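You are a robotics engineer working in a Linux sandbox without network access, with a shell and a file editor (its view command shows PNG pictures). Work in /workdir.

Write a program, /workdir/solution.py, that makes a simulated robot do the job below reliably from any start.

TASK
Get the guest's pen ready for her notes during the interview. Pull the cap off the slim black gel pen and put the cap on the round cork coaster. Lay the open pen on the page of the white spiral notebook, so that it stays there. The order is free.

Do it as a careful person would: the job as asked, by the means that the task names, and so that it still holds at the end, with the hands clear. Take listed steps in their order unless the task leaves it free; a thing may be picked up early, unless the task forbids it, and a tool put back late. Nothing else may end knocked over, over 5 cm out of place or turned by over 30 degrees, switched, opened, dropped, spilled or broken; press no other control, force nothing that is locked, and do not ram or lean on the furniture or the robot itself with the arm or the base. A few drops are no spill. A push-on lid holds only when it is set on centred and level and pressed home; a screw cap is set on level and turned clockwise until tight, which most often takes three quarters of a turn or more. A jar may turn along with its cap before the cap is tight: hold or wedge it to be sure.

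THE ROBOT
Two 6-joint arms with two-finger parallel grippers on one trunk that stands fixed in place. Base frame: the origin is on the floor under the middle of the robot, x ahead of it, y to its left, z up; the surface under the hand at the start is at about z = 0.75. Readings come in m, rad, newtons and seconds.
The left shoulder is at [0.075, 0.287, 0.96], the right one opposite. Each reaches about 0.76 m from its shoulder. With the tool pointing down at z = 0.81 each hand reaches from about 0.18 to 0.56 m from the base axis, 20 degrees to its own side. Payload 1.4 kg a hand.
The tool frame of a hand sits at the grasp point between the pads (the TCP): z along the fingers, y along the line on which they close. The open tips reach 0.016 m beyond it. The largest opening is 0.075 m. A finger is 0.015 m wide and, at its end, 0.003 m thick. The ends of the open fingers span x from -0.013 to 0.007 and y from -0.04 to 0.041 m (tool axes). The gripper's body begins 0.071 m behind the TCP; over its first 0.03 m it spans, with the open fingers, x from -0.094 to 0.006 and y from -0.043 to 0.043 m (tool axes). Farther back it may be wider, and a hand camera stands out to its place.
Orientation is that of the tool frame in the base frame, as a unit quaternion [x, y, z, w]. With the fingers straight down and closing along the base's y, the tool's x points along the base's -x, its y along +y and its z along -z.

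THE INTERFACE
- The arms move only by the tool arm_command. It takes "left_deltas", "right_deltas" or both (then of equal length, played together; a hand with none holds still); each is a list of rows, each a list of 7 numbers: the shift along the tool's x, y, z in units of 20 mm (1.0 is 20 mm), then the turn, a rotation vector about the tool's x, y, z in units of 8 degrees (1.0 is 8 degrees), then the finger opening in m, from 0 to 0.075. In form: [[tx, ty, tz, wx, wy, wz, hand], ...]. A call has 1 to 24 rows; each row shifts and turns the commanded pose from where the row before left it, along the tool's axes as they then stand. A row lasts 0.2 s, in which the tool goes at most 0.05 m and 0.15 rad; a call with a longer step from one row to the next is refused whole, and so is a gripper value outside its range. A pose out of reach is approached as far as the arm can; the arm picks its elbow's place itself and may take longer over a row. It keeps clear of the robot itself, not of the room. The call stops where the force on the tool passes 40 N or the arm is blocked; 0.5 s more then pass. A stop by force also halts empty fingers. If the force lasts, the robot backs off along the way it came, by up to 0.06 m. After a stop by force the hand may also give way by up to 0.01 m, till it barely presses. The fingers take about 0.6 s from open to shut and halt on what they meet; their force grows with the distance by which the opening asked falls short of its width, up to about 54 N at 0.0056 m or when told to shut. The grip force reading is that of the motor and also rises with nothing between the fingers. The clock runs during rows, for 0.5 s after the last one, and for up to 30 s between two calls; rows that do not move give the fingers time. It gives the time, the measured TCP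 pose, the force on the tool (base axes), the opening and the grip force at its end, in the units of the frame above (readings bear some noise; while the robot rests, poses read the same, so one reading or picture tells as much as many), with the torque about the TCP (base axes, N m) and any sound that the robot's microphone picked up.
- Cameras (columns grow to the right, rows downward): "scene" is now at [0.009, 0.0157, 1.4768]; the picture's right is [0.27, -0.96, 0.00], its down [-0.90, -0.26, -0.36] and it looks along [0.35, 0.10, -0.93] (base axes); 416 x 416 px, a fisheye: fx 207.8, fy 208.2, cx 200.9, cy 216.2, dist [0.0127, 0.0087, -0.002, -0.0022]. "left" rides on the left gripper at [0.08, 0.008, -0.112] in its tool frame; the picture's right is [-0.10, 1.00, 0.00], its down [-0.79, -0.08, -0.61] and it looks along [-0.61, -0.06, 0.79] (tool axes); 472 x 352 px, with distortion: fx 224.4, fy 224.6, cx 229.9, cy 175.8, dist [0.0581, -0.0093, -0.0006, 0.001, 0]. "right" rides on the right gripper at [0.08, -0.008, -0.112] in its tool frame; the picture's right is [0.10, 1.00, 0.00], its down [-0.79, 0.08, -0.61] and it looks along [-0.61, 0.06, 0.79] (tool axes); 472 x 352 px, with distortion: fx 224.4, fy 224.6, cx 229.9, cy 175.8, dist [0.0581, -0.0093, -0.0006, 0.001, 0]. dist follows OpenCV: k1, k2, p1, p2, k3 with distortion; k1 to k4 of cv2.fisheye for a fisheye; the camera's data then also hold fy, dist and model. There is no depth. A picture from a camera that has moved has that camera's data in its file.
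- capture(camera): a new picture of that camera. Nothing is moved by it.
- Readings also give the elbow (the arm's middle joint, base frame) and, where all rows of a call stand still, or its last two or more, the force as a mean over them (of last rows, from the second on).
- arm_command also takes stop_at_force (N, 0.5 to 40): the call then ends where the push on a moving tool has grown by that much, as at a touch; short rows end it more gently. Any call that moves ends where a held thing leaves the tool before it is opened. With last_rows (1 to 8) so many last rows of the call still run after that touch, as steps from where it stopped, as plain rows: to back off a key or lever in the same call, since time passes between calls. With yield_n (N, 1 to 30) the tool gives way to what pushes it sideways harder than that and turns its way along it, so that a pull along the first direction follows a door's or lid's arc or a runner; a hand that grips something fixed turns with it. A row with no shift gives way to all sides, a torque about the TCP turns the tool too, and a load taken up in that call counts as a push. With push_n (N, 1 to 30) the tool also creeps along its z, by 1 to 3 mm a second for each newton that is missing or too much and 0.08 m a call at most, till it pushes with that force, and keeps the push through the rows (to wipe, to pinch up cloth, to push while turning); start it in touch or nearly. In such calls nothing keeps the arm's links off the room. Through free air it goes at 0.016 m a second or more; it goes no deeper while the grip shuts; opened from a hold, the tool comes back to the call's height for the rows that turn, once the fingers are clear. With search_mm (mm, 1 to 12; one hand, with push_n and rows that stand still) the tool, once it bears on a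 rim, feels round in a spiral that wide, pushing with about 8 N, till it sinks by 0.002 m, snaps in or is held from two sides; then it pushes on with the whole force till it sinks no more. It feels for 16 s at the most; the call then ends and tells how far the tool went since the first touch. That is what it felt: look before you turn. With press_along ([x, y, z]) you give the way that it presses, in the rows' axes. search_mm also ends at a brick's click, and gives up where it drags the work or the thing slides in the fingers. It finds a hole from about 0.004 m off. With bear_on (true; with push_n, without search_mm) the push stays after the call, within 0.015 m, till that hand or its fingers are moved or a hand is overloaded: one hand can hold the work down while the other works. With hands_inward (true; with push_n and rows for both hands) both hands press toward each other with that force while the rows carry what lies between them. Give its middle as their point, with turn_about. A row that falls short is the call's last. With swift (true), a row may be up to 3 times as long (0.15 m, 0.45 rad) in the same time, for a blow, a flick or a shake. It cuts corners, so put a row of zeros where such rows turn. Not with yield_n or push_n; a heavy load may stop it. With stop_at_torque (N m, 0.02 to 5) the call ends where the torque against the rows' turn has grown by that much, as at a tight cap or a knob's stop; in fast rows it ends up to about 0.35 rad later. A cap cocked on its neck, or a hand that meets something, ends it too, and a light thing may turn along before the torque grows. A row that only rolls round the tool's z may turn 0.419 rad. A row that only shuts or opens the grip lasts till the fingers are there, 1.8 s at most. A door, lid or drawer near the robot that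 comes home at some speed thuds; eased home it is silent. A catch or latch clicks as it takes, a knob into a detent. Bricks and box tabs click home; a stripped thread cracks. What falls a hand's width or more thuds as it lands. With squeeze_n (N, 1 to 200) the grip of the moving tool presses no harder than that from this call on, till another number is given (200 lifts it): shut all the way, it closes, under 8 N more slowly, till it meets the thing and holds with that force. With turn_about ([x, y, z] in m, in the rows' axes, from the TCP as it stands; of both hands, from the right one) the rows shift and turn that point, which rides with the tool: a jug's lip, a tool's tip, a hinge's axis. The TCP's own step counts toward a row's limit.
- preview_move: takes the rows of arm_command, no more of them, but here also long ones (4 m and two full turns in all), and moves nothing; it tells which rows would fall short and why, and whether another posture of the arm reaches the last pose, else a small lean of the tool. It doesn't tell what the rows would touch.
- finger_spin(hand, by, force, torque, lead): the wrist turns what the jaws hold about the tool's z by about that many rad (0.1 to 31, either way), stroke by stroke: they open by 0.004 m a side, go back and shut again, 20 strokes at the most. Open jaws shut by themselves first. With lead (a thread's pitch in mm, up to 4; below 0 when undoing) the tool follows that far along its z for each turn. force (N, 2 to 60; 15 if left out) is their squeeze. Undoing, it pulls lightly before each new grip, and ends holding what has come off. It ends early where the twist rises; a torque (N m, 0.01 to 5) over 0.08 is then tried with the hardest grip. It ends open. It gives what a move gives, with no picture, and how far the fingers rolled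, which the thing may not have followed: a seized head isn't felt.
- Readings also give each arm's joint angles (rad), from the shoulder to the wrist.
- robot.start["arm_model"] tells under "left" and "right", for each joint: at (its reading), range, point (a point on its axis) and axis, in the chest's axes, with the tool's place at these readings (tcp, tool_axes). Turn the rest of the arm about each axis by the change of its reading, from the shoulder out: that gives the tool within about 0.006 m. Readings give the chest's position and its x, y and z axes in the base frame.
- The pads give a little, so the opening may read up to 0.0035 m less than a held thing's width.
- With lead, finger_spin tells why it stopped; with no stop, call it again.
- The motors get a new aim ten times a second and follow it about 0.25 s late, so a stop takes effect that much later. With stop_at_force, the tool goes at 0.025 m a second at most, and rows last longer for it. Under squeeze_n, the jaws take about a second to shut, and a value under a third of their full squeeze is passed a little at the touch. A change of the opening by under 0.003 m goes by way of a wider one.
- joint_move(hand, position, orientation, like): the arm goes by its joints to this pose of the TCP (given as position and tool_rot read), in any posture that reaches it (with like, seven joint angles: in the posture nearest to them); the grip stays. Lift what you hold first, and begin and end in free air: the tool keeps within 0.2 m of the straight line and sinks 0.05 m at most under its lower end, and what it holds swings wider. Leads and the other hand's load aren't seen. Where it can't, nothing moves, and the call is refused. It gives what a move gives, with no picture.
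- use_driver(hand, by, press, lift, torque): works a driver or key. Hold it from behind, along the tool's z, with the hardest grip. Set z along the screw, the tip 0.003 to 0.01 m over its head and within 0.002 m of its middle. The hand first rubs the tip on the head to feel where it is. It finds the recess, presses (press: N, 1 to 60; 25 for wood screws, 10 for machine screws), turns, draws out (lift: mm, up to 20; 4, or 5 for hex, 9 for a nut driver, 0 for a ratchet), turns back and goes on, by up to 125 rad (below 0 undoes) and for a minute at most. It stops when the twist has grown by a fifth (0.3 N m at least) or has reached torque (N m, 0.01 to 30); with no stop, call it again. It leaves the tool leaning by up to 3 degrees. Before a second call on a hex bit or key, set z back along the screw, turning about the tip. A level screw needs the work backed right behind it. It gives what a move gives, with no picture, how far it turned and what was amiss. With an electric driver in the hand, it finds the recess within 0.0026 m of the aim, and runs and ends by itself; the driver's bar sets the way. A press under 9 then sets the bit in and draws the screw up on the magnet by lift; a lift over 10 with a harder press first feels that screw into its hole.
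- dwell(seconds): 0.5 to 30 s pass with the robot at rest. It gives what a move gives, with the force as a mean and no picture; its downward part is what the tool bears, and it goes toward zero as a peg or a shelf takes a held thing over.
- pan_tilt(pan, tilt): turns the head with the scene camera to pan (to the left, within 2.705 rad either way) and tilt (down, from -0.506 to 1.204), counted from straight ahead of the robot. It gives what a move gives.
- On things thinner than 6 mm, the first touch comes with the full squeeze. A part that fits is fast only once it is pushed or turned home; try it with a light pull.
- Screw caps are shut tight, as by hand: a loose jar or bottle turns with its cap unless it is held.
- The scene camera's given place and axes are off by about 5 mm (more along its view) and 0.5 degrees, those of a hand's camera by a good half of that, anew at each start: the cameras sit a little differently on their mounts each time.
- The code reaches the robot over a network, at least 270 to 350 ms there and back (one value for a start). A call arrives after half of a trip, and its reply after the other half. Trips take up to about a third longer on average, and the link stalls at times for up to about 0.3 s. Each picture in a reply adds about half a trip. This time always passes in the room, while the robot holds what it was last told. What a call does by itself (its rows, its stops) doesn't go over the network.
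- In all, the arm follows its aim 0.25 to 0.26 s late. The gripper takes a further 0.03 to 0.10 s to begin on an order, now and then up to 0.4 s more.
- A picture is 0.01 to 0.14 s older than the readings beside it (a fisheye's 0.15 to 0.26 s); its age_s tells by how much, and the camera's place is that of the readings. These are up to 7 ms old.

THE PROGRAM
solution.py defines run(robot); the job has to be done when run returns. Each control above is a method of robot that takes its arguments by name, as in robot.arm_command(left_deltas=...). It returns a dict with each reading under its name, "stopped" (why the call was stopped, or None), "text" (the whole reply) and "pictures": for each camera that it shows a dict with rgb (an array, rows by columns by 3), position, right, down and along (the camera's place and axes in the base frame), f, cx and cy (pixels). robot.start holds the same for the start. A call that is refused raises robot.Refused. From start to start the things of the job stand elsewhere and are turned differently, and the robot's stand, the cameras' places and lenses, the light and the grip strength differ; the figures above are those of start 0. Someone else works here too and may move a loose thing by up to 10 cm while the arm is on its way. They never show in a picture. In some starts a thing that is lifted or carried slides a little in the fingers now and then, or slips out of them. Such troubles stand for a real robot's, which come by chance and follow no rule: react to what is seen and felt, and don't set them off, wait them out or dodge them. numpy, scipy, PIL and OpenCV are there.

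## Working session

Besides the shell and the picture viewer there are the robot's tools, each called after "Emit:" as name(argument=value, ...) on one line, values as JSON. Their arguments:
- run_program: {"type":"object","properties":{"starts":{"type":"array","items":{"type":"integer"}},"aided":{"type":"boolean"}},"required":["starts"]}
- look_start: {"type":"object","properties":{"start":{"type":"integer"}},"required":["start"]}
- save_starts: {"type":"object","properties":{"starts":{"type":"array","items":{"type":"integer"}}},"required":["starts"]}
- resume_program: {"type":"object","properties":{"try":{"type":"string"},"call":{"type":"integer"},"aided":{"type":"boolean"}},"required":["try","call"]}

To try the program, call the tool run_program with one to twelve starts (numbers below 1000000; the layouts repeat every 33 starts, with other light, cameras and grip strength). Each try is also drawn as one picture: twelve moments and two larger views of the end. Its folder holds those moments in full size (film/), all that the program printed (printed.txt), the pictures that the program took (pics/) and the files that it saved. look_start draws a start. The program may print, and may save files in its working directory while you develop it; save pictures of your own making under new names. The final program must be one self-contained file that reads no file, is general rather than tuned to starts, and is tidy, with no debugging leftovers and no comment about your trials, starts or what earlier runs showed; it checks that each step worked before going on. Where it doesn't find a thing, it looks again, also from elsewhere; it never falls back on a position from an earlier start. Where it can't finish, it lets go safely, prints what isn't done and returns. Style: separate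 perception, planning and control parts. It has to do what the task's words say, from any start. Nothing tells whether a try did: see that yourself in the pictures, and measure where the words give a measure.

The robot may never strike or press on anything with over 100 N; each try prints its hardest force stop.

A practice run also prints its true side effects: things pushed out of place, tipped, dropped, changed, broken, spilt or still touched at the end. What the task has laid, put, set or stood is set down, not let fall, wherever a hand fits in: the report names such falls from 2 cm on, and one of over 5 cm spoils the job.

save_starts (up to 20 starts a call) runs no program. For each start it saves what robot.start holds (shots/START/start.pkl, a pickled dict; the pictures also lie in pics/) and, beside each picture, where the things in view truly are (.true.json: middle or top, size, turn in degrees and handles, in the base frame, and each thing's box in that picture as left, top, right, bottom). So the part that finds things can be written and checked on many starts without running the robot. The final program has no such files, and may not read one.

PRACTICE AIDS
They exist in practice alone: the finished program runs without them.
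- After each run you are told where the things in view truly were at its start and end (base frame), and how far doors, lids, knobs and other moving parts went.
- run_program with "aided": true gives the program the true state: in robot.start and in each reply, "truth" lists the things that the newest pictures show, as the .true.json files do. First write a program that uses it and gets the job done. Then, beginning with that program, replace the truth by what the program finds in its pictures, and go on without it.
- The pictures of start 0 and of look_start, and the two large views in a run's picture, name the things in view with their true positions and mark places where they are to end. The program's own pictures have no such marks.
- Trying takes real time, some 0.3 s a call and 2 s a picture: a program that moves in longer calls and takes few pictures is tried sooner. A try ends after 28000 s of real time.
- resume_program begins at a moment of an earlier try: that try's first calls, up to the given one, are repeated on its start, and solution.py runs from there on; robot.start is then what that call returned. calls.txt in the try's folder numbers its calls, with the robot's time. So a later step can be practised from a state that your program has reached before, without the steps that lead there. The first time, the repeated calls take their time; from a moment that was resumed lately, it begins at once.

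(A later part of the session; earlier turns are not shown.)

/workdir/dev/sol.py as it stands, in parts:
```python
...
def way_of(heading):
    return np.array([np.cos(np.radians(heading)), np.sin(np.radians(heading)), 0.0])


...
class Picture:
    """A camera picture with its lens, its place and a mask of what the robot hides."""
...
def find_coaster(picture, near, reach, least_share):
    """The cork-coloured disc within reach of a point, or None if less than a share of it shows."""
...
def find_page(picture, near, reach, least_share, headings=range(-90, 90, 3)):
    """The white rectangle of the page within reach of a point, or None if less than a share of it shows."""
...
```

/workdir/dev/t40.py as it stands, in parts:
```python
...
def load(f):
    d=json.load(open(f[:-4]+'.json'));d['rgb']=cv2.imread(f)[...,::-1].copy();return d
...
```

Emit:
run_program(starts=[194,516,601,602,603,604,605,606,615,623], aided=true)

```text
start 194: the program ran to its end; ended at 310 s after 149 calls; force stops 0; side effects: table coaster was pushed out of place; picture: runs/032_start194/film.png
truly, at the start (base frame, m): gel pen middle [0.57, -0.089, 0.755], turned -120.0 degrees; coaster middle [0.685, -0.212, 0.753], turned -81.0 degrees; spiral notebook middle [0.701, 0.077, 0.761], turned 45.0 degrees; lid middle [0.34, -0.38, 0.96], turned 20.0 degrees; water bottle middle [0.34, -0.38, 0.856], turned 20.0 degrees; pen cap middle [0.632, -0.126, 0.756], turned -120.0 degrees; tall glass middle [0.41, -0.48, 0.825], turned 0.0 degrees; sponge middle [0.65, -0.44, 0.766]
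truly, at the end (base frame, m): gel pen middle [0.652, 0.089, 0.768], turned -114.0 degrees; coaster middle [0.629, -0.275, 0.753], turned -83.0 degrees; spiral notebook middle [0.701, 0.077, 0.761], turned 45.0 degrees; lid middle [0.34, -0.38, 0.96], turned 20.0 degrees; water bottle middle [0.34, -0.38, 0.856], turned 20.0 degrees; tall glass middle [0.41, -0.48, 0.825], turned 0.0 degrees; mug middle [0.42, -0.64, 0.797], turned -160.0 degrees; dial middle [0.57, -0.57, 0.798], turned to 0.0 degrees (shut 0.0, open 355.0); kitchen timer middle [0.57, -0.57, 0.767], turned 10.0 degrees
truly, parts that move: dial turns from 0 (shut) to 355 (open) degrees: 0 at the start, 0 to 0 on the way, 0 at the end; guest boom arm turns from 0 (shut) to 45 (open) degrees: -0 at the start, -0 to -0 on the way, -0 at the end; guest boom forearm turns from 0 (shut) to 45 (open) degrees: -0 at the start, -0 to -0 on the way, -0 at the end; guest shock mount turns from 0 (shut) to 20 (open) degrees: -0 at the start, -0 to -0 on the way, -0 at the end; guest microphone clamp slides from -2 (shut) to 3 (open) mm: -0 at the start, -0 to -0 on the way, -0 at the end; guest pop screen turns from 0 (shut) to 150 (open) degrees: -0 at the start, -0 to -0 on the way, -0 at the end
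faults ['F']
Setback: the right hand lost its hold.
Setback: the right hand missed its grip.
Done.
calls 149 t 309 cpu 23

start 516: the program ran to its end; ended at 510 s after 252 calls; force stops 0; side effects: none; picture: runs/032_start516/film.png
truly, at the start (base frame, m): gel pen middle [0.57, -0.189, 0.755], turned -120.0 degrees; coaster middle [0.678, -0.39, 0.753], turned 7.0 degrees; spiral notebook middle [0.701, -0.023, 0.761], turned 45.0 degrees; lid middle [0.34, -0.48, 0.96], turned 20.0 degrees; water bottle middle [0.34, -0.48, 0.856], turned 20.0 degrees; tall glass middle [0.41, -0.58, 0.825], turned 0.0 degrees; mug middle [0.42, -0.74, 0.797], turned -160.0 degrees; dial middle [0.57, -0.67, 0.798], turned to 0.0 degrees (shut 0.0, open 355.0); kitchen timer middle [0.57, -0.67, 0.767], turned 10.0 degrees; sponge middle [0.65, -0.54, 0.766]
truly, at the end (base frame, m): gel pen middle [0.676, -0.008, 0.768], turned 57.0 degrees; coaster middle [0.681, -0.39, 0.753], turned 7.0 degrees; spiral notebook middle [0.722, -0.002, 0.761], turned 46.0 degrees; lid middle [0.34, -0.48, 0.96], turned 20.0 degrees; water bottle middle [0.34, -0.48, 0.856], turned 20.0 degrees; tall glass middle [0.41, -0.58, 0.825], turned 0.0 degrees; mug middle [0.42, -0.74, 0.797], turned -160.0 degrees; dial middle [0.57, -0.67, 0.798], turned to 0.0 degrees (shut 0.0, open 355.0); kitchen timer middle [0.57, -0.67, 0.767], turned 10.0 degrees; sponge middle [0.65, -0.54, 0.766]
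truly, parts that move: dial turns from 0 (shut) to 355 (open) degrees: 0 at the start, 0 to 0 on the way, 0 at the end; guest boom forearm turns from 0 (shut) to 45 (open) degrees: -0 at the start, -0 to -0 on the way, -0 at the end; guest boom arm turns from 0 (shut) to 45 (open) degrees: -0 at the start, -0 to -0 on the way, -0 at the end; guest shock mount turns from 0 (shut) to 20 (open) degrees: -0 at the start, -0 to -0 on the way, -0 at the end; guest microphone clamp slides from -2 (shut) to 3 (open) mm: -0 at the start, -0 to -0 on the way, -0 at the end; guest pop screen turns from 0 (shut) to 150 (open) degrees: -0 at the start, -0 to -0 on the way, -0 at the end
faults ['A', 'B']
Setback: the right hand lost its hold.
Setback: the left hand lost its hold.
Setback: the right hand missed its grip.
Setback: the right hand missed its grip.
Setback: the right hand missed its grip.
Done.
calls 252 t 510 cpu 40

start 601: the program ran to its end; ended at 340 s after 153 calls; force stops 0; side effects: none; picture: runs/032_start601/film.png
truly, at the start (base frame, m): gel pen middle [0.52, -0.139, 0.755], turned -120.0 degrees; coaster middle [0.463, -0.327, 0.753], turned -79.0 degrees; spiral notebook middle [0.651, 0.027, 0.761], turned 45.0 degrees; water bottle middle [0.29, -0.43, 0.856], turned 20.0 degrees; pen cap middle [0.582, -0.176, 0.756], turned -120.0 degrees; sponge middle [0.6, -0.49, 0.766]
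truly, at the end (base frame, m): gel pen middle [0.617, 0.02, 0.768], turned 63.0 degrees; coaster middle [0.467, -0.322, 0.753], turned -79.0 degrees; spiral notebook middle [0.651, 0.027, 0.761], turned 45.0 degrees; lid middle [0.29, -0.43, 0.96], turned 20.0 degrees; water bottle middle [0.29, -0.43, 0.856], turned 20.0 degrees; tall glass middle [0.36, -0.53, 0.825], turned 0.0 degrees; mug middle [0.37, -0.69, 0.797], turned -160.0 degrees; dial middle [0.52, -0.62, 0.798], turned to 0.0 degrees (shut 0.0, open 355.0); pen cap middle [0.449, -0.314, 0.763], turned 68.0 degrees; kitchen timer middle [0.52, -0.62, 0.767], turned 10.0 degrees; sponge middle [0.6, -0.49, 0.766]
truly, parts that move: dial turns from 0 (shut) to 355 (open) degrees: 0 at the start, 0 to 0 on the way, 0 at the end; guest boom forearm turns from 0 (shut) to 45 (open) degrees: -0 at the start, -0 to -0 on the way, -0 at the end; guest boom arm turns from 0 (shut) to 45 (open) degrees: -0 at the start, -0 to -0 on the way, -0 at the end; guest shock mount turns from 0 (shut) to 20 (open) degrees: -0 at the start, -0 to -0 on the way, -0 at the end; guest microphone clamp slides from -2 (shut) to 3 (open) mm: -0 at the start, -0 to -0 on the way, -0 at the end; guest pop screen turns from 0 (shut) to 150 (open) degrees: -0 at the start, -0 to -0 on the way, -0 at the end
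faults ['f', 'b']
Setback: the left hand lost its hold.
Setback: the right hand lost its hold.
Setback: the right hand missed its grip.
Done.
calls 153 t 339 cpu 31

start 602: the program ran to its end; ended at 366 s after 172 calls; force stops 0; side effects: none; picture: runs/032_start602/film.png
truly, at the start (base frame, m): gel pen middle [0.47, -0.089, 0.755], turned -120.0 degrees; coaster middle [0.432, -0.281, 0.753], turned -10.0 degrees; spiral notebook middle [0.601, 0.077, 0.761], turned 45.0 degrees; water bottle middle [0.24, -0.38, 0.856], turned 20.0 degrees; pen cap middle [0.532, -0.126, 0.756], turned -120.0 degrees; tall glass middle [0.31, -0.48, 0.825], turned 0.0 degrees
truly, at the end (base frame, m): gel pen middle [0.604, 0.096, 0.768], turned -112.0 degrees; coaster middle [0.435, -0.278, 0.753], turned -10.0 degrees; spiral notebook middle [0.611, 0.096, 0.761], turned 49.0 degrees; lid middle [0.24, -0.38, 0.96], turned 20.0 degrees; tall glass middle [0.31, -0.48, 0.825], turned 0.0 degrees; water bottle middle [0.24, -0.38, 0.856], turned 20.0 degrees; mug middle [0.32, -0.64, 0.797], turned -160.0 degrees; dial middle [0.47, -0.57, 0.798], turned to 0.0 degrees (shut 0.0, open 355.0); kitchen timer middle [0.47, -0.57, 0.767], turned 10.0 degrees; pen cap middle [0.43, -0.268, 0.762], turned -116.0 degrees; sponge middle [0.55, -0.44, 0.766]; highlighter cap middle [0.634, -0.454, 0.759], turned 98.0 degrees
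truly, parts that move: dial turns from 0 (shut) to 355 (open) degrees: 0 at the start, 0 to 0 on the way, 0 at the end; guest boom forearm turns from 0 (shut) to 45 (open) degrees: -0 at the start, -0 to -0 on the way, -0 at the end; guest boom arm turns from 0 (shut) to 45 (open) degrees: -0 at the start, -0 to -0 on the way, -0 at the end; guest shock mount turns from 0 (shut) to 20 (open) degrees: -0 at the start, -0 to -0 on the way, -0 at the end; guest pop screen turns from 0 (shut) to 150 (open) degrees: -0 at the start, -0 to -0 on the way, -0 at the end
faults ['A', 'B']
Setback: the right hand lost its hold.
Setback: the left hand lost its hold.
Setback: the right hand missed its grip.
Done.
calls 172 t 365 cpu 31

start 603: the program ran to its end; ended at 331 s after 145 calls; force stops 0; side effects: none; picture: runs/032_start603/film.png
truly, at the start (base frame, m): gel pen middle [0.47, -0.139, 0.755], turned -120.0 degrees; coaster middle [0.631, -0.239, 0.753], turned 77.0 degrees; spiral notebook middle [0.601, 0.027, 0.761], turned 45.0 degrees; water bottle middle [0.24, -0.43, 0.856], turned 20.0 degrees; pen cap middle [0.532, -0.176, 0.756], turned -120.0 degrees; tall glass middle [0.31, -0.53, 0.825], turned 0.0 degrees; sponge middle [0.55, -0.49, 0.766]; marker pen cap middle [0.643, -0.435, 0.759], turned 85.0 degrees
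truly, at the end (base frame, m): gel pen middle [0.581, 0.024, 0.768], turned 64.0 degrees; coaster middle [0.632, -0.239, 0.753], turned 77.0 degrees; spiral notebook middle [0.601, 0.027, 0.761], turned 45.0 degrees; lid middle [0.24, -0.43, 0.96], turned 20.0 degrees; water bottle middle [0.24, -0.43, 0.856], turned 20.0 degrees; tall glass middle [0.31, -0.53, 0.825], turned 0.0 degrees; mug middle [0.32, -0.69, 0.797], turned -160.0 degrees; dial middle [0.47, -0.62, 0.798], turned to 0.0 degrees (shut 0.0, open 355.0); kitchen timer middle [0.47, -0.62, 0.767], turned 10.0 degrees; sponge middle [0.55, -0.49, 0.766]; highlighter cap middle [0.634, -0.504, 0.759], turned 98.0 degrees; marker pen cap middle [0.643, -0.435, 0.759], turned 85.0 degrees
truly, parts that move: guest pop screen turns from 0 (shut) to 150 (open) degrees: -0 at the start, -0 to -0 on the way, -0 at the end; dial turns from 0 (shut) to 355 (open) degrees: 0 at the start, 0 to 0 on the way, 0 at the end; guest boom forearm turns from 0 (shut) to 45 (open) degrees: -0 at the start, -0 to -0 on the way, -0 at the end; guest boom arm turns from 0 (shut) to 45 (open) degrees: -0 at the start, -0 to -0 on the way, -0 at the end; guest shock mount turns from 0 (shut) to 20 (open) degrees: -0 at the start, -0 to -0 on the way, -0 at the end; guest microphone clamp slides from -2 (shut) to 3 (open) mm: -0 at the start, -0 to -0 on the way, -0 at the end; guest boom swivel turns from 0 (shut) to 40 (open) degrees: -0 at the start, -0 to -0 on the way, -0 at the end
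faults ['f', 'b']
Setback: the left hand lost its hold.
Setback: the right hand lost its hold.
Done.
calls 145 t 331 cpu 30

start 604: the program ran to its end; ended at 248 s after 110 calls; force stops 0; side effects: none; picture: runs/032_start604/film.png
truly, at the start (base frame, m): gel pen middle [0.52, -0.089, 0.755], turned -120.0 degrees; coaster middle [0.513, -0.317, 0.753], turned 2.0 degrees; spiral notebook middle [0.651, 0.077, 0.761], turned 45.0 degrees; lid middle [0.29, -0.38, 0.96], turned 20.0 degrees; water bottle middle [0.29, -0.38, 0.856], turned 20.0 degrees; pen cap middle [0.582, -0.126, 0.756], turned -120.0 degrees; tall glass middle [0.36, -0.48, 0.825], turned 0.0 degrees
truly, at the end (base frame, m): gel pen middle [0.629, 0.092, 0.768], turned -119.0 degrees; coaster middle [0.514, -0.316, 0.753], turned 2.0 degrees; spiral notebook middle [0.651, 0.077, 0.761], turned 45.0 degrees; lid middle [0.29, -0.38, 0.96], turned 20.0 degrees; water bottle middle [0.29, -0.38, 0.856], turned 20.0 degrees; tall glass middle [0.36, -0.48, 0.825], turned 0.0 degrees; mug middle [0.37, -0.64, 0.797], turned -160.0 degrees; dial middle [0.52, -0.57, 0.798], turned to 0.0 degrees (shut 0.0, open 355.0); kitchen timer middle [0.52, -0.57, 0.767], turned 10.0 degrees; pen cap middle [0.514, -0.317, 0.761], turned -114.0 degrees; sponge middle [0.6, -0.44, 0.766]
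truly, parts that move: guest pop screen turns from 0 (shut) to 150 (open) degrees: -0 at the start, -0 to -0 on the way, -0 at the end; dial turns from 0 (shut) to 355 (open) degrees: 0 at the start, 0 to 0 on the way, 0 at the end; guest boom forearm turns from 0 (shut) to 45 (open) degrees: -0 at the start, -0 to -0 on the way, -0 at the end; guest boom arm turns from 0 (shut) to 45 (open) degrees: -0 at the start, -0 to -0 on the way, -0 at the end; guest shock mount turns from 0 (shut) to 20 (open) degrees: -0 at the start, -0 to -0 on the way, -0 at the end; guest microphone clamp slides from -2 (shut) to 3 (open) mm: -0 at the start, -0 to -0 on the way, -0 at the end
faults ['A']
Setback: the right hand lost its hold.
Done.
calls 110 t 247 cpu 19

start 605: the program ran to its end; ended at 531 s after 276 calls; force stops 0; side effects: none; picture: runs/032_start605/film.png
truly, at the start (base frame, m): gel pen middle [0.47, -0.189, 0.755], turned -120.0 degrees; coaster middle [0.391, -0.341, 0.753], turned 158.0 degrees; spiral notebook middle [0.601, -0.023, 0.761], turned 45.0 degrees; lid middle [0.24, -0.48, 0.96], turned 20.0 degrees; water bottle middle [0.24, -0.48, 0.856], turned 20.0 degrees; pen cap middle [0.532, -0.226, 0.756], turned -120.0 degrees; tall glass middle [0.31, -0.58, 0.825], turned 0.0 degrees
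truly, at the end (base frame, m): gel pen middle [0.602, 0.005, 0.768], turned 64.0 degrees; coaster middle [0.388, -0.349, 0.753], turned 158.0 degrees; spiral notebook middle [0.625, -0.005, 0.761], turned 43.0 degrees; lid middle [0.24, -0.48, 0.96], turned 20.0 degrees; water bottle middle [0.24, -0.48, 0.856], turned 20.0 degrees; tall glass middle [0.31, -0.58, 0.825], turned 0.0 degrees; pen cap middle [0.399, -0.349, 0.762], turned -122.0 degrees; mug middle [0.32, -0.74, 0.797], turned -160.0 degrees; dial middle [0.47, -0.67, 0.798], turned to 0.0 degrees (shut 0.0, open 355.0); kitchen timer middle [0.47, -0.67, 0.767], turned 10.0 degrees; sponge middle [0.55, -0.54, 0.766]; highlighter cap middle [0.634, -0.554, 0.759], turned 98.0 degrees; marker pen cap middle [0.643, -0.485, 0.759], turned 85.0 degrees
truly, parts that move: dial turns from 0 (shut) to 355 (open) degrees: 0 at the start, 0 to 0 on the way, 0 at the end; guest boom forearm turns from 0 (shut) to 45 (open) degrees: -0 at the start, -0 to -0 on the way, -0 at the end; guest boom arm turns from 0 (shut) to 45 (open) degrees: -0 at the start, -0 to -0 on the way, -0 at the end; guest shock mount turns from 0 (shut) to 20 (open) degrees: -0 at the start, -0 to -0 on the way, -0 at the end; guest microphone clamp slides from -2 (shut) to 3 (open) mm: -0 at the start, -0 to -0 on the way, -0 at the end; guest pop screen turns from 0 (shut) to 150 (open) degrees: -0 at the start, -0 to -0 on the way, -0 at the end
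faults ['A', 'B']
Setback: the right hand lost its hold.
Setback: the left hand lost its hold.
Setback: the right hand missed its grip.
Setback: the right hand missed its grip.
Setback: the right hand missed its grip.
Setback: the right hand missed its grip.
Done.
calls 276 t 530 cpu 36

start 606: the program ran to its end; ended at 234 s after 108 calls; force stops 0; side effects: none; picture: runs/032_start606/film.png
truly, at the start (base frame, m): gel pen middle [0.52, -0.139, 0.755], turned -120.0 degrees; coaster middle [0.551, -0.317, 0.753], turned 173.0 degrees; spiral notebook middle [0.651, 0.027, 0.761], turned 45.0 degrees; water bottle middle [0.29, -0.43, 0.856], turned 20.0 degrees; pen cap middle [0.582, -0.176, 0.756], turned -120.0 degrees; tall glass middle [0.36, -0.53, 0.825], turned 0.0 degrees; sponge middle [0.6, -0.49, 0.766]
truly, at the end (base frame, m): gel pen middle [0.641, 0.025, 0.768], turned -118.0 degrees; coaster middle [0.555, -0.309, 0.753], turned 173.0 degrees; spiral notebook middle [0.651, 0.027, 0.761], turned 45.0 degrees; lid middle [0.29, -0.43, 0.96], turned 20.0 degrees; water bottle middle [0.29, -0.43, 0.856], turned 20.0 degrees; tall glass middle [0.36, -0.53, 0.825], turned 0.0 degrees; mug middle [0.37, -0.69, 0.797], turned -160.0 degrees; dial middle [0.52, -0.62, 0.798], turned to 0.0 degrees (shut 0.0, open 355.0); kitchen timer middle [0.52, -0.62, 0.767], turned 10.0 degrees; sponge middle [0.6, -0.49, 0.766]; pen cap middle [0.548, -0.298, 0.763], turned -112.0 degrees
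truly, parts that move: dial turns from 0 (shut) to 355 (open) degrees: 0 at the start, 0 to 0 on the way, 0 at the end; guest boom forearm turns from 0 (shut) to 45 (open) degrees: -0 at the start, -0 to -0 on the way, -0 at the end; guest boom arm turns from 0 (shut) to 45 (open) degrees: -0 at the start, -0 to -0 on the way, -0 at the end; guest shock mount turns from 0 (shut) to 20 (open) degrees: -0 at the start, -0 to -0 on the way, -0 at the end; guest microphone clamp slides from -2 (shut) to 3 (open) mm: -0 at the start, -0 to -0 on the way, -0 at the end; guest pop screen turns from 0 (shut) to 150 (open) degrees: -0 at the start, -0 to -0 on the way, -0 at the end
faults ['A']
Setback: the right hand lost its hold.
Done.
calls 108 t 233 cpu 19

start 615: the program ran to its end; ended at 286 s after 123 calls; force stops 0; side effects: none; picture: runs/032_start615/film.png
truly, at the start (base frame, m): gel pen middle [0.57, -0.189, 0.755], turned -120.0 degrees; coaster middle [0.678, -0.39, 0.753], turned 7.0 degrees; spiral notebook middle [0.701, -0.023, 0.761], turned 45.0 degrees; lid middle [0.34, -0.48, 0.96], turned 20.0 degrees; water bottle middle [0.34, -0.48, 0.856], turned 20.0 degrees; pen cap middle [0.632, -0.226, 0.756], turned -120.0 degrees; tall glass middle [0.41, -0.58, 0.825], turned 0.0 degrees; sponge middle [0.65, -0.54, 0.766]
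truly, at the end (base frame, m): gel pen middle [0.645, -0.003, 0.768], turned -85.0 degrees; coaster middle [0.679, -0.392, 0.753], turned 6.0 degrees; spiral notebook middle [0.701, -0.021, 0.761], turned 45.0 degrees; lid middle [0.34, -0.48, 0.96], turned 20.0 degrees; water bottle middle [0.34, -0.48, 0.856], turned 20.0 degrees; tall glass middle [0.41, -0.58, 0.825], turned 0.0 degrees; mug middle [0.42, -0.74, 0.797], turned -160.0 degrees; dial middle [0.57, -0.67, 0.798], turned to 0.0 degrees (shut 0.0, open 355.0); kitchen timer middle [0.57, -0.67, 0.767], turned 10.0 degrees; sponge middle [0.65, -0.54, 0.766]
truly, parts that move: dial turns from 0 (shut) to 355 (open) degrees: 0 at the start, 0 to 0 on the way, 0 at the end; guest boom forearm turns from 0 (shut) to 45 (open) degrees: -0 at the start, -0 to -0 on the way, -0 at the end; guest boom arm turns from 0 (shut) to 45 (open) degrees: -0 at the start, -0 to -0 on the way, -0 at the end; guest shock mount turns from 0 (shut) to 20 (open) degrees: -0 at the start, -0 to -0 on the way, -0 at the end; guest microphone clamp slides from -2 (shut) to 3 (open) mm: -0 at the start, -0 to -0 on the way, -0 at the end; guest pop screen turns from 0 (shut) to 150 (open) degrees: -0 at the start, -0 to -0 on the way, -0 at the end; guest boom swivel turns from 0 (shut) to 40 (open) degrees: -0 at the start, -0 to -0 on the way, -0 at the end
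faults ['f']
Setback: the right hand lost its hold.
Done.
calls 123 t 285 cpu 26

start 623: the program ran to its end; ended at 286 s after 137 calls; force stops 0; side effects: none; picture: runs/032_start623/film.png
truly, at the start (base frame, m): gel pen middle [0.57, -0.089, 0.755], turned -120.0 degrees; coaster middle [0.685, -0.212, 0.753], turned -81.0 degrees; spiral notebook middle [0.701, 0.077, 0.761], turned 45.0 degrees; tall glass middle [0.41, -0.48, 0.825], turned 0.0 degrees; lid middle [0.34, -0.38, 0.96], turned 20.0 degrees; water bottle middle [0.34, -0.38, 0.856], turned 20.0 degrees; mug middle [0.42, -0.64, 0.797], turned -160.0 degrees; dial middle [0.57, -0.57, 0.798], turned to 0.0 degrees (shut 0.0, open 355.0); kitchen timer middle [0.57, -0.57, 0.767], turned 10.0 degrees; sponge middle [0.65, -0.44, 0.766]; pen cap middle [0.632, -0.126, 0.756], turned -120.0 degrees; highlighter cap middle [0.734, -0.454, 0.759], turned 98.0 degrees
truly, at the end (base frame, m): gel pen middle [0.66, 0.079, 0.768], turned -114.0 degrees; coaster middle [0.688, -0.211, 0.753], turned -81.0 degrees; spiral notebook middle [0.701, 0.077, 0.761], turned 45.0 degrees; lid middle [0.34, -0.38, 0.96], turned 20.0 degrees; water bottle middle [0.34, -0.38, 0.856], turned 20.0 degrees; tall glass middle [0.41, -0.48, 0.825], turned 0.0 degrees; mug middle [0.42, -0.64, 0.797], turned -160.0 degrees; dial middle [0.57, -0.57, 0.798], turned to 0.0 degrees (shut 0.0, open 355.0); kitchen timer middle [0.57, -0.57, 0.767], turned 10.0 degrees
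truly, parts that move: dial turns from 0 (shut) to 355 (open) degrees: 0 at the start, 0 to 0 on the way, 0 at the end; guest boom arm turns from 0 (shut) to 45 (open) degrees: -0 at the start, -0 to -0 on the way, -0 at the end; guest boom forearm turns from 0 (shut) to 45 (open) degrees: -0 at the start, -0 to -0 on the way, -0 at the end; guest shock mount turns from 0 (shut) to 20 (open) degrees: -0 at the start, -0 to -0 on the way, -0 at the end; guest microphone clamp slides from -2 (shut) to 3 (open) mm: -0 at the start, -0 to -0 on the way, -0 at the end; guest pop screen turns from 0 (shut) to 150 (open) degrees: -0 at the start, -0 to -0 on the way, -0 at the end
faults ['A']
Setback: the right hand lost its hold.
Setback: the right hand missed its grip.
Done.
calls 137 t 286 cpu 23
```

```bash
cd /workdir; cp dev/sol.py solution.py; cat dev/show.py; python - <<'E'
import pickle,numpy as np,glob
np.set_printoptions(precision=3,suppress=True,linewidth=200)
L=pickle.load(open(glob.glob('runs/032_start194/**/log.pkl',recursive=True)[0],'rb'))
last=None
for i,e in enumerate(L):
    if e['n']<45: continue
    T=e['T'];c=T.get('coaster',{}).get('middle');cap=T.get('pen cap',{}).get('middle')
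    r=e['r']
    print(i,e['n'],e['tag'][-45:],e.get('cam',''),round(r['time'],1),np.array(r['right_position']),round(r['right_finger_gap'],4),'co',c,'cap',cap)
    if e['n']>135:break
E
```

```text
from t2 import *
SH=lambda l:tuple(S.Section(**d) for d in l)
def annot(e):
    im=e['pic']['rgb'].copy();p=S.Picture(e['pic']);txt=''
    for n,a,k,v in e.get('found',[]):
        if n=='find_rod': draw(p,S.Rod(**v['rod']),SH(a[0]),im,1);txt+=' %.2f'%v.get('merit',0)
        elif n=='track_pen': draw(p,S.Rod(**v['rod']),S.CAPPED_PEN,im,1);txt+=' %.2f'%v['merit']
        elif n=='bears_something' or v is None: txt+=' '+str(v)
        elif n=='find_coaster': cv2.polylines(im,[np.round(p.project(v['middle']+.05*np.array([S.way_of(t) for t in range(0,360,15)]))).astype(np.int32)],True,(0,255,0))
        elif n=='find_page': cv2.polylines(im,[np.round(p.project(np.array([v['middle']+i*.14*S.way_of(v['heading'])+j*.105*S.way_of(v['heading']+90) for i,j in((1,1),(1,-1),(-1,-1),(-1,1))]))).astype(np.int32)],True,(255,0,0))
    im=cv2.resize(im[120:240,140:300],None,fx=2,fy=2,interpolation=cv2.INTER_CUBIC) if e['cam']=='scene' else im[:240,70:390].copy()
    cv2.putText(im,f"{e['n']} {e['cam'][0]} {e['tag'].split('/')[-1]}{txt}",(3,234),0,.5,(255,255,0),1);return im
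if __name__=='__main__':
    a,b=map(int,sys.argv[2].split(':')) if len(sys.argv)>2 else (0,9999)
    P=[e for e in pics(sys.argv[1]) if a<=e['n']<=b and (len(sys.argv)<4 or e['tag'].endswith(tuple(sys.argv[3].split(','))))]
    save(grid([annot(e) for e in P[:30]],6),'/workdir/m.png');print(len(P))
44 45 deliver_both/deliver/lay/hover/move/ease_to  115.8 [ 0.679 -0.213  0.807] 0.0 co None cap None
45 46 er_both/deliver/park/go_high/back_off/open_to  117.5 [ 0.679 -0.212  0.807] 0.03 co None cap None
46 47 th/deliver/park/go_high/back_off/move/ease_to  120.3 [ 0.646 -0.205  0.861] 0.03 co None cap None
47 48 eliver_both/deliver/park/go_high/move/ease_to  124.6 [ 0.457 -0.237  1.031] 0.03 co None cap None
48 49 eliver_both/deliver/park/go_high/move/ease_to  129.3 [ 0.29  -0.493  1.031] 0.03 co None cap None
49 50 deliver_both/deliver/lay/hover/move/ease_to  131.4 [ 0.29  -0.493  1.031] 0.03 co None cap None
50 51 deliver_both/deliver/lay/place_now scene 131.4 [ 0.29  -0.493  1.031] 0.03 co None cap None
51 52 deliver_both/deliver/lay/move/ease_to  134.3 [ 0.29  -0.493  1.031] 0.03 co None cap None
52 53 deliver_both/deliver/lay/touch_down  135.6 [ 0.29  -0.493  1.031] 0.03 co None cap None
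53 54 deliver_both/deliver/lay/touch_down  136.9 [ 0.29  -0.493  1.031] 0.03 co None cap None
54 55 deliver_both/deliver/lay/touch_down  138.1 [ 0.29  -0.493  1.031] 0.03 co None cap None
55 56 deliver_both/deliver/lay/touch_down  139.4 [ 0.29  -0.493  1.031] 0.03 co None cap None
56 57 deliver_both/deliver/lay/release/open_to  141.7 [ 0.29  -0.493  1.031] 0.03 co None cap None
57 58 deliver_both/deliver/lay/release/open_to  143.5 [ 0.29  -0.493  1.031] 0.03 co None cap None
58 59 eliver_both/deliver/lay/back_off/move/ease_to  146.4 [ 0.29  -0.494  1.031] 0.03 co None cap None
59 60 ver/lies_in_place/inspect/travel/move/ease_to  148.7 [ 0.29  -0.494  1.031] 0.03 co None cap None
60 61 liver_both/deliver/lies_in_place/inspect/spot left 148.7 [ 0.29  -0.494  1.031] 0.03 co None cap None
61 62 eliver_both/deliver/park/go_high/move/ease_to  154.3 [ 0.29  -0.494  1.031] 0.03 co None cap None
62 63 eliver_both/deliver/park/go_high/move/ease_to  159.4 [ 0.29  -0.494  1.031] 0.03 co None cap None
63 64 ch/search/inspect/travel/go_high/move/ease_to  163.9 [ 0.396 -0.246  1.032] 0.075 co None cap None
64 65 iver/fetch/search/inspect/travel/move/ease_to  168.6 [ 0.633 -0.21   0.849] 0.075 co None cap None
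65 66 eliver_both/deliver/fetch/search/inspect/spot right 168.6 [ 0.633 -0.21   0.849] 0.075 co None cap None
66 67 iver/fetch/search/inspect/travel/move/ease_to  172.6 [ 0.589 -0.167  0.84 ] 0.075 co None cap None
67 68 eliver_both/deliver/fetch/search/inspect/spot right 172.6 [ 0.589 -0.167  0.84 ] 0.075 co None cap None
68 69 deliver_both/deliver/fetch/pick/move/ease_to  176.2 [ 0.583 -0.166  0.813] 0.04 co None cap None
69 70 deliver_both/deliver/fetch/pick/follow/spot right 176.2 [ 0.583 -0.166  0.813] 0.04 co None cap None
70 71 deliver_both/deliver/fetch/pick/move/ease_to  179.3 [ 0.609 -0.165  0.797] 0.04 co None cap None
71 72 deliver_both/deliver/fetch/pick/follow/spot right 179.3 [ 0.609 -0.165  0.797] 0.04 co None cap None
72 73 deliver_both/deliver/fetch/pick/move/ease_to  182.2 [ 0.615 -0.169  0.782] 0.04 co None cap None
73 74 deliver_both/deliver/fetch/pick/touch_down  183.4 [ 0.617 -0.169  0.78 ] 0.04 co None cap None
74 75 deliver_both/deliver/fetch/pick/touch_down  184.7 [ 0.617 -0.169  0.776] 0.04 co None cap None
75 76 deliver_both/deliver/fetch/pick/touch_down  185.9 [ 0.617 -0.168  0.77 ] 0.04 co None cap None
76 77 deliver_both/deliver/fetch/pick/touch_down  187.2 [ 0.617 -0.168  0.767] 0.04 co None cap None
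77 78 deliver_both/deliver/fetch/pick/touch_down  188.5 [ 0.618 -0.168  0.764] 0.04 co None cap None
78 79 deliver_both/deliver/fetch/pick/touch_down  189.7 [ 0.618 -0.168  0.761] 0.04 co None cap None
79 80 deliver_both/deliver/fetch/pick/touch_down  191.0 [ 0.618 -0.168  0.761] 0.04 co None cap None
80 81 deliver_both/deliver/fetch/pick/touch_down  192.3 [ 0.618 -0.169  0.76 ] 0.04 co None cap None
81 82 deliver_both/deliver/fetch/pick/touch_down  193.5 [ 0.618 -0.169  0.761] 0.04 co None cap None
82 83 deliver_both/deliver/fetch/pick/move/ease_to  196.0 [ 0.622 -0.165  0.781] 0.04 co None cap None
83 84 deliver_both/deliver/fetch/pick/follow/spot right 196.0 [ 0.622 -0.165  0.781] 0.04 co None cap None
84 85 deliver_both/deliver/fetch/pick/move/ease_to  198.7 [ 0.621 -0.165  0.774] 0.04 co None cap None
85 86 deliver_both/deliver/fetch/pick/touch_down  200.0 [ 0.623 -0.165  0.774] 0.04 co None cap None
86 87 deliver_both/deliver/fetch/pick/touch_down  201.2 [ 0.625 -0.164  0.775] 0.04 co None cap None
87 88 deliver_both/deliver/fetch/pick/touch_down  202.5 [ 0.626 -0.164  0.774] 0.04 co None cap None
88 89 deliver_both/deliver/fetch/pick/touch_down  203.7 [ 0.626 -0.164  0.77 ] 0.04 co None cap None
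89 90 deliver_both/deliver/fetch/pick/touch_down  205.0 [ 0.626 -0.164  0.766] 0.04 co None cap None
90 91 deliver_both/deliver/fetch/pick/touch_down  206.3 [ 0.626 -0.165  0.761] 0.04 co None cap None
91 92 deliver_both/deliver/fetch/pick/touch_down  207.5 [ 0.626 -0.164  0.761] 0.04 co None cap None
92 93 deliver_both/deliver/fetch/pick/touch_down  208.8 [ 0.626 -0.165  0.761] 0.0398 co None cap None
93 94 deliver_both/deliver/fetch/pick/touch_down  210.1 [ 0.626 -0.164  0.761] 0.0398 co None cap None
94 95 deliver_both/deliver/fetch/pick  211.7 [ 0.626 -0.161  0.76 ] 0.02 co None cap None
95 96 deliver_both/deliver/fetch/pick/grip/open_to  213.6 [ 0.626 -0.16   0.759] 0.0 co None cap None
96 97 deliver_both/deliver/fetch/pick/grip/open_to  215.2 [ 0.629 -0.171  0.76 ] 0.035 co None cap None
97 98 er/fetch/search/inspect/back_off/move/ease_to  218.3 [ 0.602 -0.174  0.819] 0.035 co None cap None
98 99 iver/fetch/search/inspect/travel/move/ease_to  221.0 [ 0.584 -0.164  0.846] 0.075 co None cap None
99 100 eliver_both/deliver/fetch/search/inspect/spot right 221.0 [ 0.584 -0.164  0.846] 0.075 co None cap None
100 101 deliver_both/deliver/fetch/pick/move/ease_to  227.2 [ 0.58  -0.18   0.812] 0.04 co None cap None
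101 102 deliver_both/deliver/fetch/pick/follow/spot right 227.2 [ 0.58  -0.18   0.812] 0.04 co None cap None
102 103 deliver_both/deliver/fetch/pick/move/ease_to  230.1 [ 0.59  -0.165  0.798] 0.04 co None cap None
103 104 deliver_both/deliver/fetch/pick/follow/spot right 230.1 [ 0.59  -0.165  0.798] 0.04 co None cap None
104 105 deliver_both/deliver/fetch/pick/move/ease_to  233.0 [ 0.589 -0.166  0.776] 0.04 co None cap None
105 106 deliver_both/deliver/fetch/pick/touch_down  234.2 [ 0.59  -0.166  0.775] 0.04 co None cap None
106 107 deliver_both/deliver/fetch/pick/touch_down  235.5 [ 0.591 -0.166  0.773] 0.04 co None cap None
107 108 deliver_both/deliver/fetch/pick/touch_down  236.8 [ 0.59  -0.166  0.766] 0.04 co None cap None
108 109 deliver_both/deliver/fetch/pick/touch_down  238.0 [ 0.591 -0.166  0.765] 0.04 co None cap None
109 110 deliver_both/deliver/fetch/pick/touch_down  239.3 [ 0.591 -0.165  0.764] 0.04 co None cap None
110 111 deliver_both/deliver/fetch/pick/touch_down  240.5 [ 0.591 -0.165  0.764] 0.04 co None cap None
111 112 deliver_both/deliver/fetch/pick/touch_down  241.8 [ 0.591 -0.165  0.765] 0.04 co None cap None
112 113 deliver_both/deliver/fetch/pick/move/ease_to  244.3 [ 0.594 -0.16   0.786] 0.04 co None cap None
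113 114 deliver_both/deliver/fetch/pick/follow/spot right 244.3 [ 0.594 -0.16   0.786] 0.04 co None cap None
114 115 deliver_both/deliver/fetch/pick/move/ease_to  247.1 [ 0.592 -0.162  0.775] 0.04 co None cap None
115 116 deliver_both/deliver/fetch/pick/touch_down  248.4 [ 0.592 -0.162  0.772] 0.04 co None cap None
116 117 deliver_both/deliver/fetch/pick/touch_down  249.7 [ 0.591 -0.162  0.768] 0.04 co None cap None
117 118 deliver_both/deliver/fetch/pick/touch_down  250.9 [ 0.591 -0.162  0.765] 0.04 co None cap None
118 119 deliver_both/deliver/fetch/pick/touch_down  252.2 [ 0.591 -0.162  0.765] 0.04 co None cap None
119 120 deliver_both/deliver/fetch/pick/touch_down  253.5 [ 0.591 -0.162  0.764] 0.04 co None cap None
120 121 deliver_both/deliver/fetch/pick/touch_down  254.7 [ 0.591 -0.161  0.765] 0.04 co None cap None
121 122 deliver_both/deliver/fetch/pick  256.4 [ 0.592 -0.161  0.762] 0.02 co None cap None
122 123 deliver_both/deliver/fetch/pick/grip/open_to  258.2 [ 0.592 -0.161  0.762] 0.0127 co None cap None
123 124 deliver_both/deliver/fetch/pick/move/ease_to  260.9 [ 0.592 -0.161  0.801] 0.0127 co None cap None
124 125 deliver_both/deliver/lay/hover/move/ease_to  266.8 [ 0.677 -0.216  0.81 ] 0.0127 co None cap None
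125 126 deliver_both/deliver/lay/place_now right 266.8 [ 0.677 -0.216  0.81 ] 0.0127 co None cap None
126 127 deliver_both/deliver/lay/hover/move/ease_to  270.6 [ 0.625 -0.264  0.808] 0.0127 co None cap None
127 128 deliver_both/deliver/lay/place_now right 270.6 [ 0.625 -0.264  0.808] 0.0127 co None cap None
128 129 deliver_both/deliver/lay/move/ease_to  273.4 [ 0.621 -0.264  0.792] 0.0127 co None cap None
129 130 deliver_both/deliver/lay/touch_down  274.7 [ 0.622 -0.264  0.787] 0.0127 co None cap None
130 131 deliver_both/deliver/lay/touch_down  275.9 [ 0.621 -0.264  0.783] 0.0127 co None cap None
131 132 deliver_both/deliver/lay/touch_down  277.2 [ 0.621 -0.264  0.778] 0.0127 co None cap None
132 133 deliver_both/deliver/lay/touch_down  278.4 [ 0.622 -0.264  0.775] 0.0127 co None cap None
133 134 deliver_both/deliver/lay/touch_down  279.7 [ 0.622 -0.264  0.77 ] 0.0127 co None cap None
134 135 deliver_both/deliver/lay/touch_down  280.9 [ 0.623 -0.264  0.77 ] 0.0127 co None cap None
135 136 deliver_both/deliver/lay/touch_down  282.2 [ 0.624 -0.264  0.77 ] 0.0127 co None cap None
```

View /workdir/runs/032_start194/film.png

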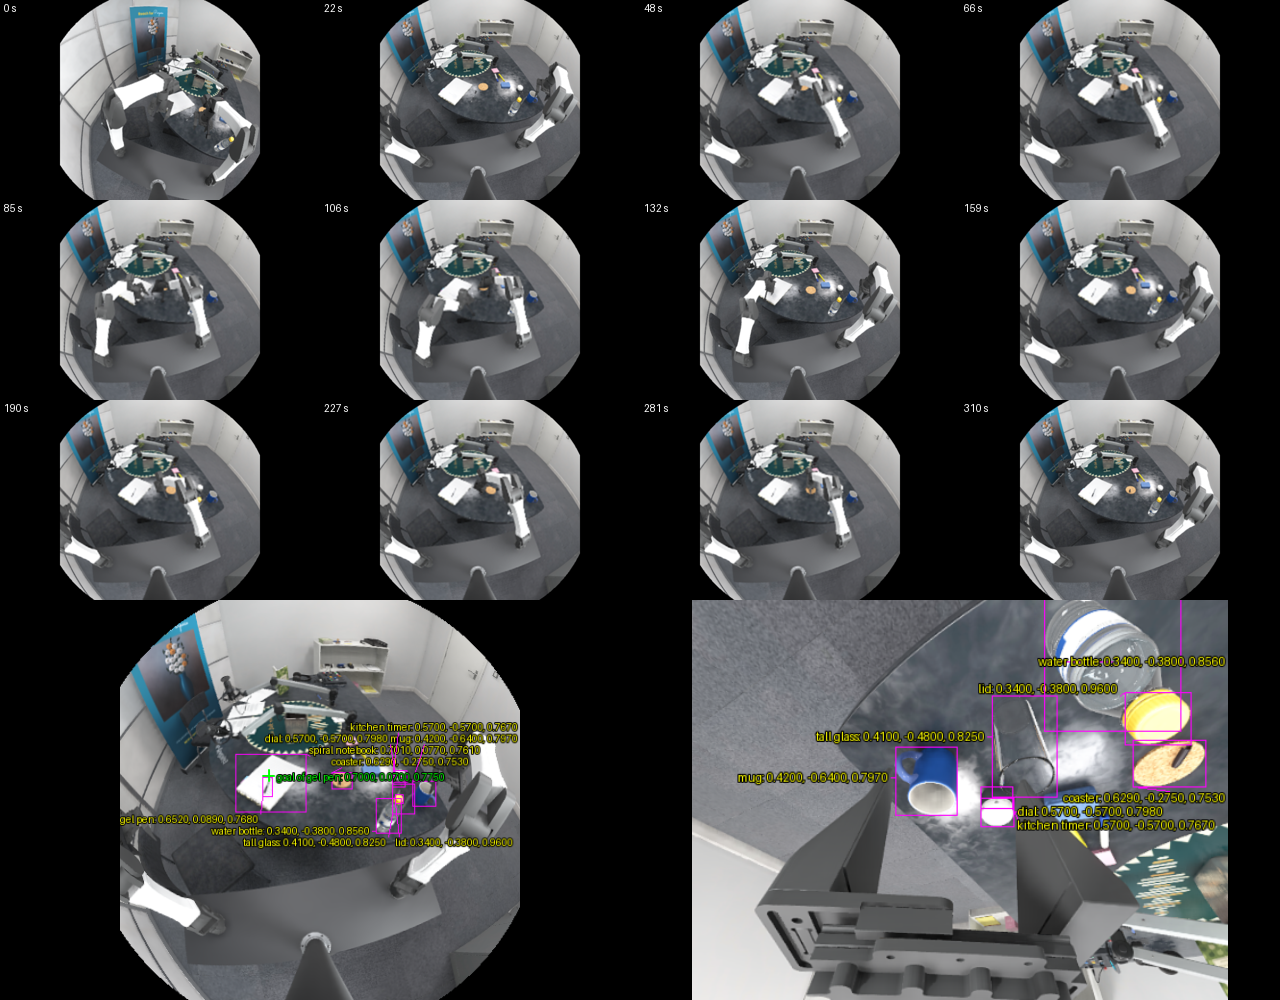

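```bash
cd /workdir; python - <<'E'
import pickle,numpy as np,glob
np.set_printoptions(precision=3,suppress=True,linewidth=200)
L=pickle.load(open(glob.glob('runs/032_start194/**/log.pkl',recursive=True)[0],'rb'))
print(L[10]['T'].keys(), L[10]['T']['coaster'])
for i,e in enumerate(L):
    if e['n']<36: continue
    T=e['T'];g=lambda n:[v for k,v in T.get(n,{}).items() if k in('centre','center','position','middle_m','middle','top')]
    r=e['r']
    print(i,e['n'],e['tag'][-35:],e.get('cam',''),round(r['time'],1),np.array(r['right_position']),round(r['right_finger_gap'],4),'co',g('coaster'),'cap',g('pen cap'),[l for l in r['text'].splitlines() if 'heard' in l])
    if e['n']>52:break
E
ls runs/032_start194/film
```

```text
dict_keys(['gel pen', 'coaster', 'spiral notebook', 'lid', 'water bottle', 'pen cap', 'tall glass', 'sponge', 'mug', 'dial', 'kitchen timer', 'marker pen cap', 'marker pen', 'highlighter cap', 'highlighter']) {'name': 'coaster', 'centre': [0.685, -0.212, 0.753], 'size': [0.1, 0.1, 0.006], 'yaw': -81.0, 'tilt': 0, 'foot_top_z': [0.75, 0.756]}
35 36 uncap/take_barrel/move/ease_to  93.8 [ 0.604 -0.093  0.798] 0.0095 co [[0.685, -0.212, 0.753]] cap [[0.595, -0.082, 0.792]] []
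36 37 uncap/take_barrel left 93.8 [ 0.604 -0.093  0.798] 0.0095 co [[0.685, -0.212, 0.753]] cap [[0.595, -0.082, 0.792]] []
37 38 uncap/take_barrel/move/ease_to  96.5 [ 0.604 -0.093  0.798] 0.0095 co [[0.685, -0.212, 0.753]] cap [[0.594, -0.082, 0.792]] []
38 39 uncap/take_barrel left 96.5 [ 0.604 -0.093  0.798] 0.0095 co [[0.685, -0.212, 0.753]] cap [[0.594, -0.082, 0.792]] []
39 40 uncap/take_barrel/move/ease_to  99.0 [ 0.604 -0.093  0.798] 0.0095 co [[0.685, -0.212, 0.753]] cap [[0.594, -0.082, 0.792]] []
40 41 uncap/take_barrel/grip/open_to  100.9 [ 0.604 -0.094  0.798] 0.0095 co [[0.685, -0.212, 0.753]] cap [[0.595, -0.083, 0.792]] []
41 42 uncap/move/ease_to  103.6 [ 0.658 -0.091  0.801] 0.0095 co [[0.685, -0.212, 0.753]] cap [[0.648, -0.08, 0.794]] ['heard: pop']
42 43 make_room/move/ease_to  106.4 [ 0.644 -0.161  0.795] 0.0095 co [[0.685, -0.212, 0.753]] cap [[0.635, -0.15, 0.787]] []
43 44 make_room/hover/move/ease_to  111.2 [ 0.644 -0.161  0.795] 0.0095 co [[0.685, -0.212, 0.753]] cap [[0.635, -0.15, 0.787]] []
44 45 both/deliver/lay/hover/move/ease_to  115.8 [ 0.679 -0.213  0.807] 0.0 co [[0.626, -0.275, 0.753]] cap [[0.625, -0.164, 0.755]] []
45 46 liver/park/go_high/back_off/open_to  117.5 [ 0.679 -0.212  0.807] 0.03 co [[0.626, -0.275, 0.753]] cap [[0.625, -0.164, 0.755]] []
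46 47 /park/go_high/back_off/move/ease_to  120.3 [ 0.646 -0.205  0.861] 0.03 co [[0.626, -0.275, 0.753]] cap [[0.625, -0.164, 0.755]] []
47 48 h/deliver/park/go_high/move/ease_to  124.6 [ 0.457 -0.237  1.031] 0.03 co [[0.626, -0.275, 0.753]] cap [[0.625, -0.164, 0.755]] []
48 49 h/deliver/park/go_high/move/ease_to  129.3 [ 0.29  -0.493  1.031] 0.03 co [[0.626, -0.275, 0.753]] cap [[0.625, -0.164, 0.755]] []
49 50 both/deliver/lay/hover/move/ease_to  131.4 [ 0.29  -0.493  1.031] 0.03 co [[0.626, -0.275, 0.753]] cap [[0.625, -0.164, 0.755]] []
50 51 deliver_both/deliver/lay/place_now scene 131.4 [ 0.29  -0.493  1.031] 0.03 co [[0.626, -0.275, 0.753]] cap [[0.625, -0.164, 0.755]] []
51 52 liver_both/deliver/lay/move/ease_to  134.3 [ 0.29  -0.493  1.031] 0.03 co [[0.626, -0.275, 0.753]] cap [[0.625, -0.164, 0.755]] []
52 53 deliver_both/deliver/lay/touch_down  135.6 [ 0.29  -0.493  1.031] 0.03 co [[0.626, -0.275, 0.753]] cap [[0.625, -0.164, 0.755]] []
00_0s.png
01_22s.png
02_48s.png
03_66s.png
04_85s.png
05_106s.png
06_132s.png
07_159s.png
08_190s.png
09_227s.png
10_281s.png
11_310s.png
```

```bash
cd /workdir; ls runs/032_start194; cat runs/032_start194/printed.txt; sed -n 40,48p runs/032_start194/calls.txt; python - <<'E'
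import pickle,numpy as np,glob
np.set_printoptions(precision=3,suppress=True,linewidth=200)
for f in sorted(glob.glob('runs/*/log.pkl')):
    try: L=pickle.load(open(f,'rb'))
    except Exception as ex: continue
    if not isinstance(L,list) or not L or 'T' not in L[0]: continue
    for name in ('coaster','spiral notebook'):
        last=None
        for e in L:
            c=e.get('T',{}).get(name,{}).get('centre')
            if c is None: continue
            c=np.array(c)
            if last is not None and np.linalg.norm(c-last)>0.03:
                print(f,name,e.get('n'),e.get('tag','')[-40:],last,c,round(np.linalg.norm(c-last),3),np.array(e['r']['right_position']))
            last=c
E
```

```text
calls.txt
film
film.png
log.pkl
pics
printed.txt
solution.py
faults ['F']
Setback: the right hand lost its hold.
Setback: the right hand missed its grip.
Done.
calls 149 t 309 cpu 23
40 99.0 s arm_command
41 100.9 s arm_command
42 103.6 s arm_command
43 106.4 s arm_command
44 111.2 s arm_command
45 115.8 s arm_command
46 117.5 s arm_command
47 120.3 s arm_command
48 124.6 s arm_command
runs/007_start29/log.pkl coaster 17 touch [ 0.685 -0.212  0.753] [ 0.773 -0.185  0.753] 0.092 [ 0.63  -0.12   0.772]
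runs/008_start29/log.pkl spiral notebook 136 deliver/lay/move [0.701 0.076 0.761] [0.749 0.132 0.761] 0.074 [ 0.653 -0.059  0.799]
runs/009_start7/log.pkl coaster 49 move [ 0.463 -0.327  0.753] [ 0.429 -0.243  0.753] 0.091 [ 0.526 -0.254  0.814]
runs/012_start24/log.pkl spiral notebook 219 deliver_both/deliver/lay/hover/move [ 0.655 -0.048  0.762] [ 0.677 -0.079  0.761] 0.038 [ 0.289 -0.491  1.029]
runs/012_start24/log.pkl spiral notebook 300 deliver_both/deliver/lay/hover/move [ 0.68  -0.087  0.764] [ 0.565 -0.111  0.766] 0.117 [ 0.289 -0.491  1.029]
runs/012_start24/log.pkl spiral notebook 302 deliver_both/deliver/lay/hover/move [ 0.565 -0.111  0.766] [ 0.531 -0.159  0.761] 0.059 [ 0.289 -0.491  1.029]
runs/014_start38/log.pkl coaster 44 deliver_both/deliver/lay/hover/move [ 0.513 -0.319  0.753] [ 0.582 -0.313  0.753] 0.069 [ 0.508 -0.308  0.802]
runs/032_start194/log.pkl coaster 45 iver_both/deliver/lay/hover/move/ease_to [ 0.685 -0.212  0.753] [ 0.626 -0.275  0.753] 0.086 [ 0.679 -0.213  0.807]
```

```bash
cd /workdir/dev; cat endv.py; cat raw.py; ls ../runs | awk -F_ '{print $1}' | uniq -c | tr '\n' ' '; ls ../runs/030_start194/pics | head
```

```text
import sys,glob,cv2,numpy as np
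ims=[]
for d in sorted(glob.glob('/workdir/runs/'+sys.argv[1])):
    f=sorted(glob.glob(d+'/pics/*_scene.png'))[-1]
    im=cv2.resize(cv2.imread(f)[130:245,115:275],None,fx=1.95,fy=1.95,interpolation=cv2.INTER_CUBIC);cv2.putText(im,d.split('start')[-1],(3,212),0,.6,(0,255,255),1);ims.append(im)
while len(ims)%6: ims.append(0*ims[0])
cv2.imwrite('/workdir/m.png',np.vstack([np.hstack(ims[i:i+6]) for i in range(0,len(ims),6)]))
import sys,glob,cv2,numpy as np
d=glob.glob('/workdir/runs/'+sys.argv[1])[0];a,b=map(int,sys.argv[2].split(':'));n=int(sys.argv[3]) if len(sys.argv)>3 else 4
ims=[]
for f in sorted(glob.glob(d+'/pics/*.png')):
    k=int(f.split('/')[-1][:3])
    if a<=k<=b:
        im=cv2.imread(f)
        if 'scene' in f: im=cv2.resize(im[120:238,125:283],(472,352),interpolation=cv2.INTER_CUBIC)
        cv2.putText(im,f.split('/')[-1][:-4],(3,345),0,.6,(0,255,255),1);ims.append(im)
while len(ims)%n: ims.append(0*ims[0])
cv2.imwrite('/workdir/m.png',np.vstack([np.hstack(ims[i:i+n]) for i in range(0,len(ims),n)]))
      1 003       2 004       1 005       2 006      12 007       2 008       6 009       6 010      10 011       7 012       6 013       6 014      12 015       7 016      12 017       4 018       6 019      12 020      12 021       1 022      12 023       3 024       4 025       1 026       2 027       3 028      12 029      12 030      10 031      10 032 000_left.json
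000_left.png
000_right.json
000_right.png
000_scene.json
000_scene.png
009_scene.json
009_scene.png
012_right.json
012_right.png
```

```bash
cd /workdir/dev; cat > t60.py <<'E'
import glob,json,cv2,numpy as np,sol as S,os
from multiprocessing import Pool
def P(f):
    d=json.load(open(f[:-4]+'.json'));d['rgb']=cv2.imread(f)[:,:,::-1].copy();return S.Picture(d)
def one(d):
    fs=sorted(glob.glob(d+'/pics/*_scene.png'))
    if len(fs)<3: return None
    m=0.55*S.way_of(np.degrees(-0.2)/2);o=[]
    for f in (fs[1],fs[-1]):
        p=P(f);o.append((S.find_coaster(p,m,.5,.4),S.find_page(p,m,.38,.5)))
    try: return d,round(np.linalg.norm(o[0][0].middle-o[1][0].middle),3),round(np.linalg.norm(o[0][1].middle-o[1][1].middle),3)
    except Exception as e: return d,9,9
if __name__=='__main__':
    ds=[d for d in sorted(glob.glob('/workdir/runs/0[23]*')) if not os.path.exists(d+'/log.pkl')]
    print(len(ds))
    for r in Pool(4).map(one,ds):
        if r and max(r[1:])>.03: print(r)
E
python t60.py
```

```text
48
```

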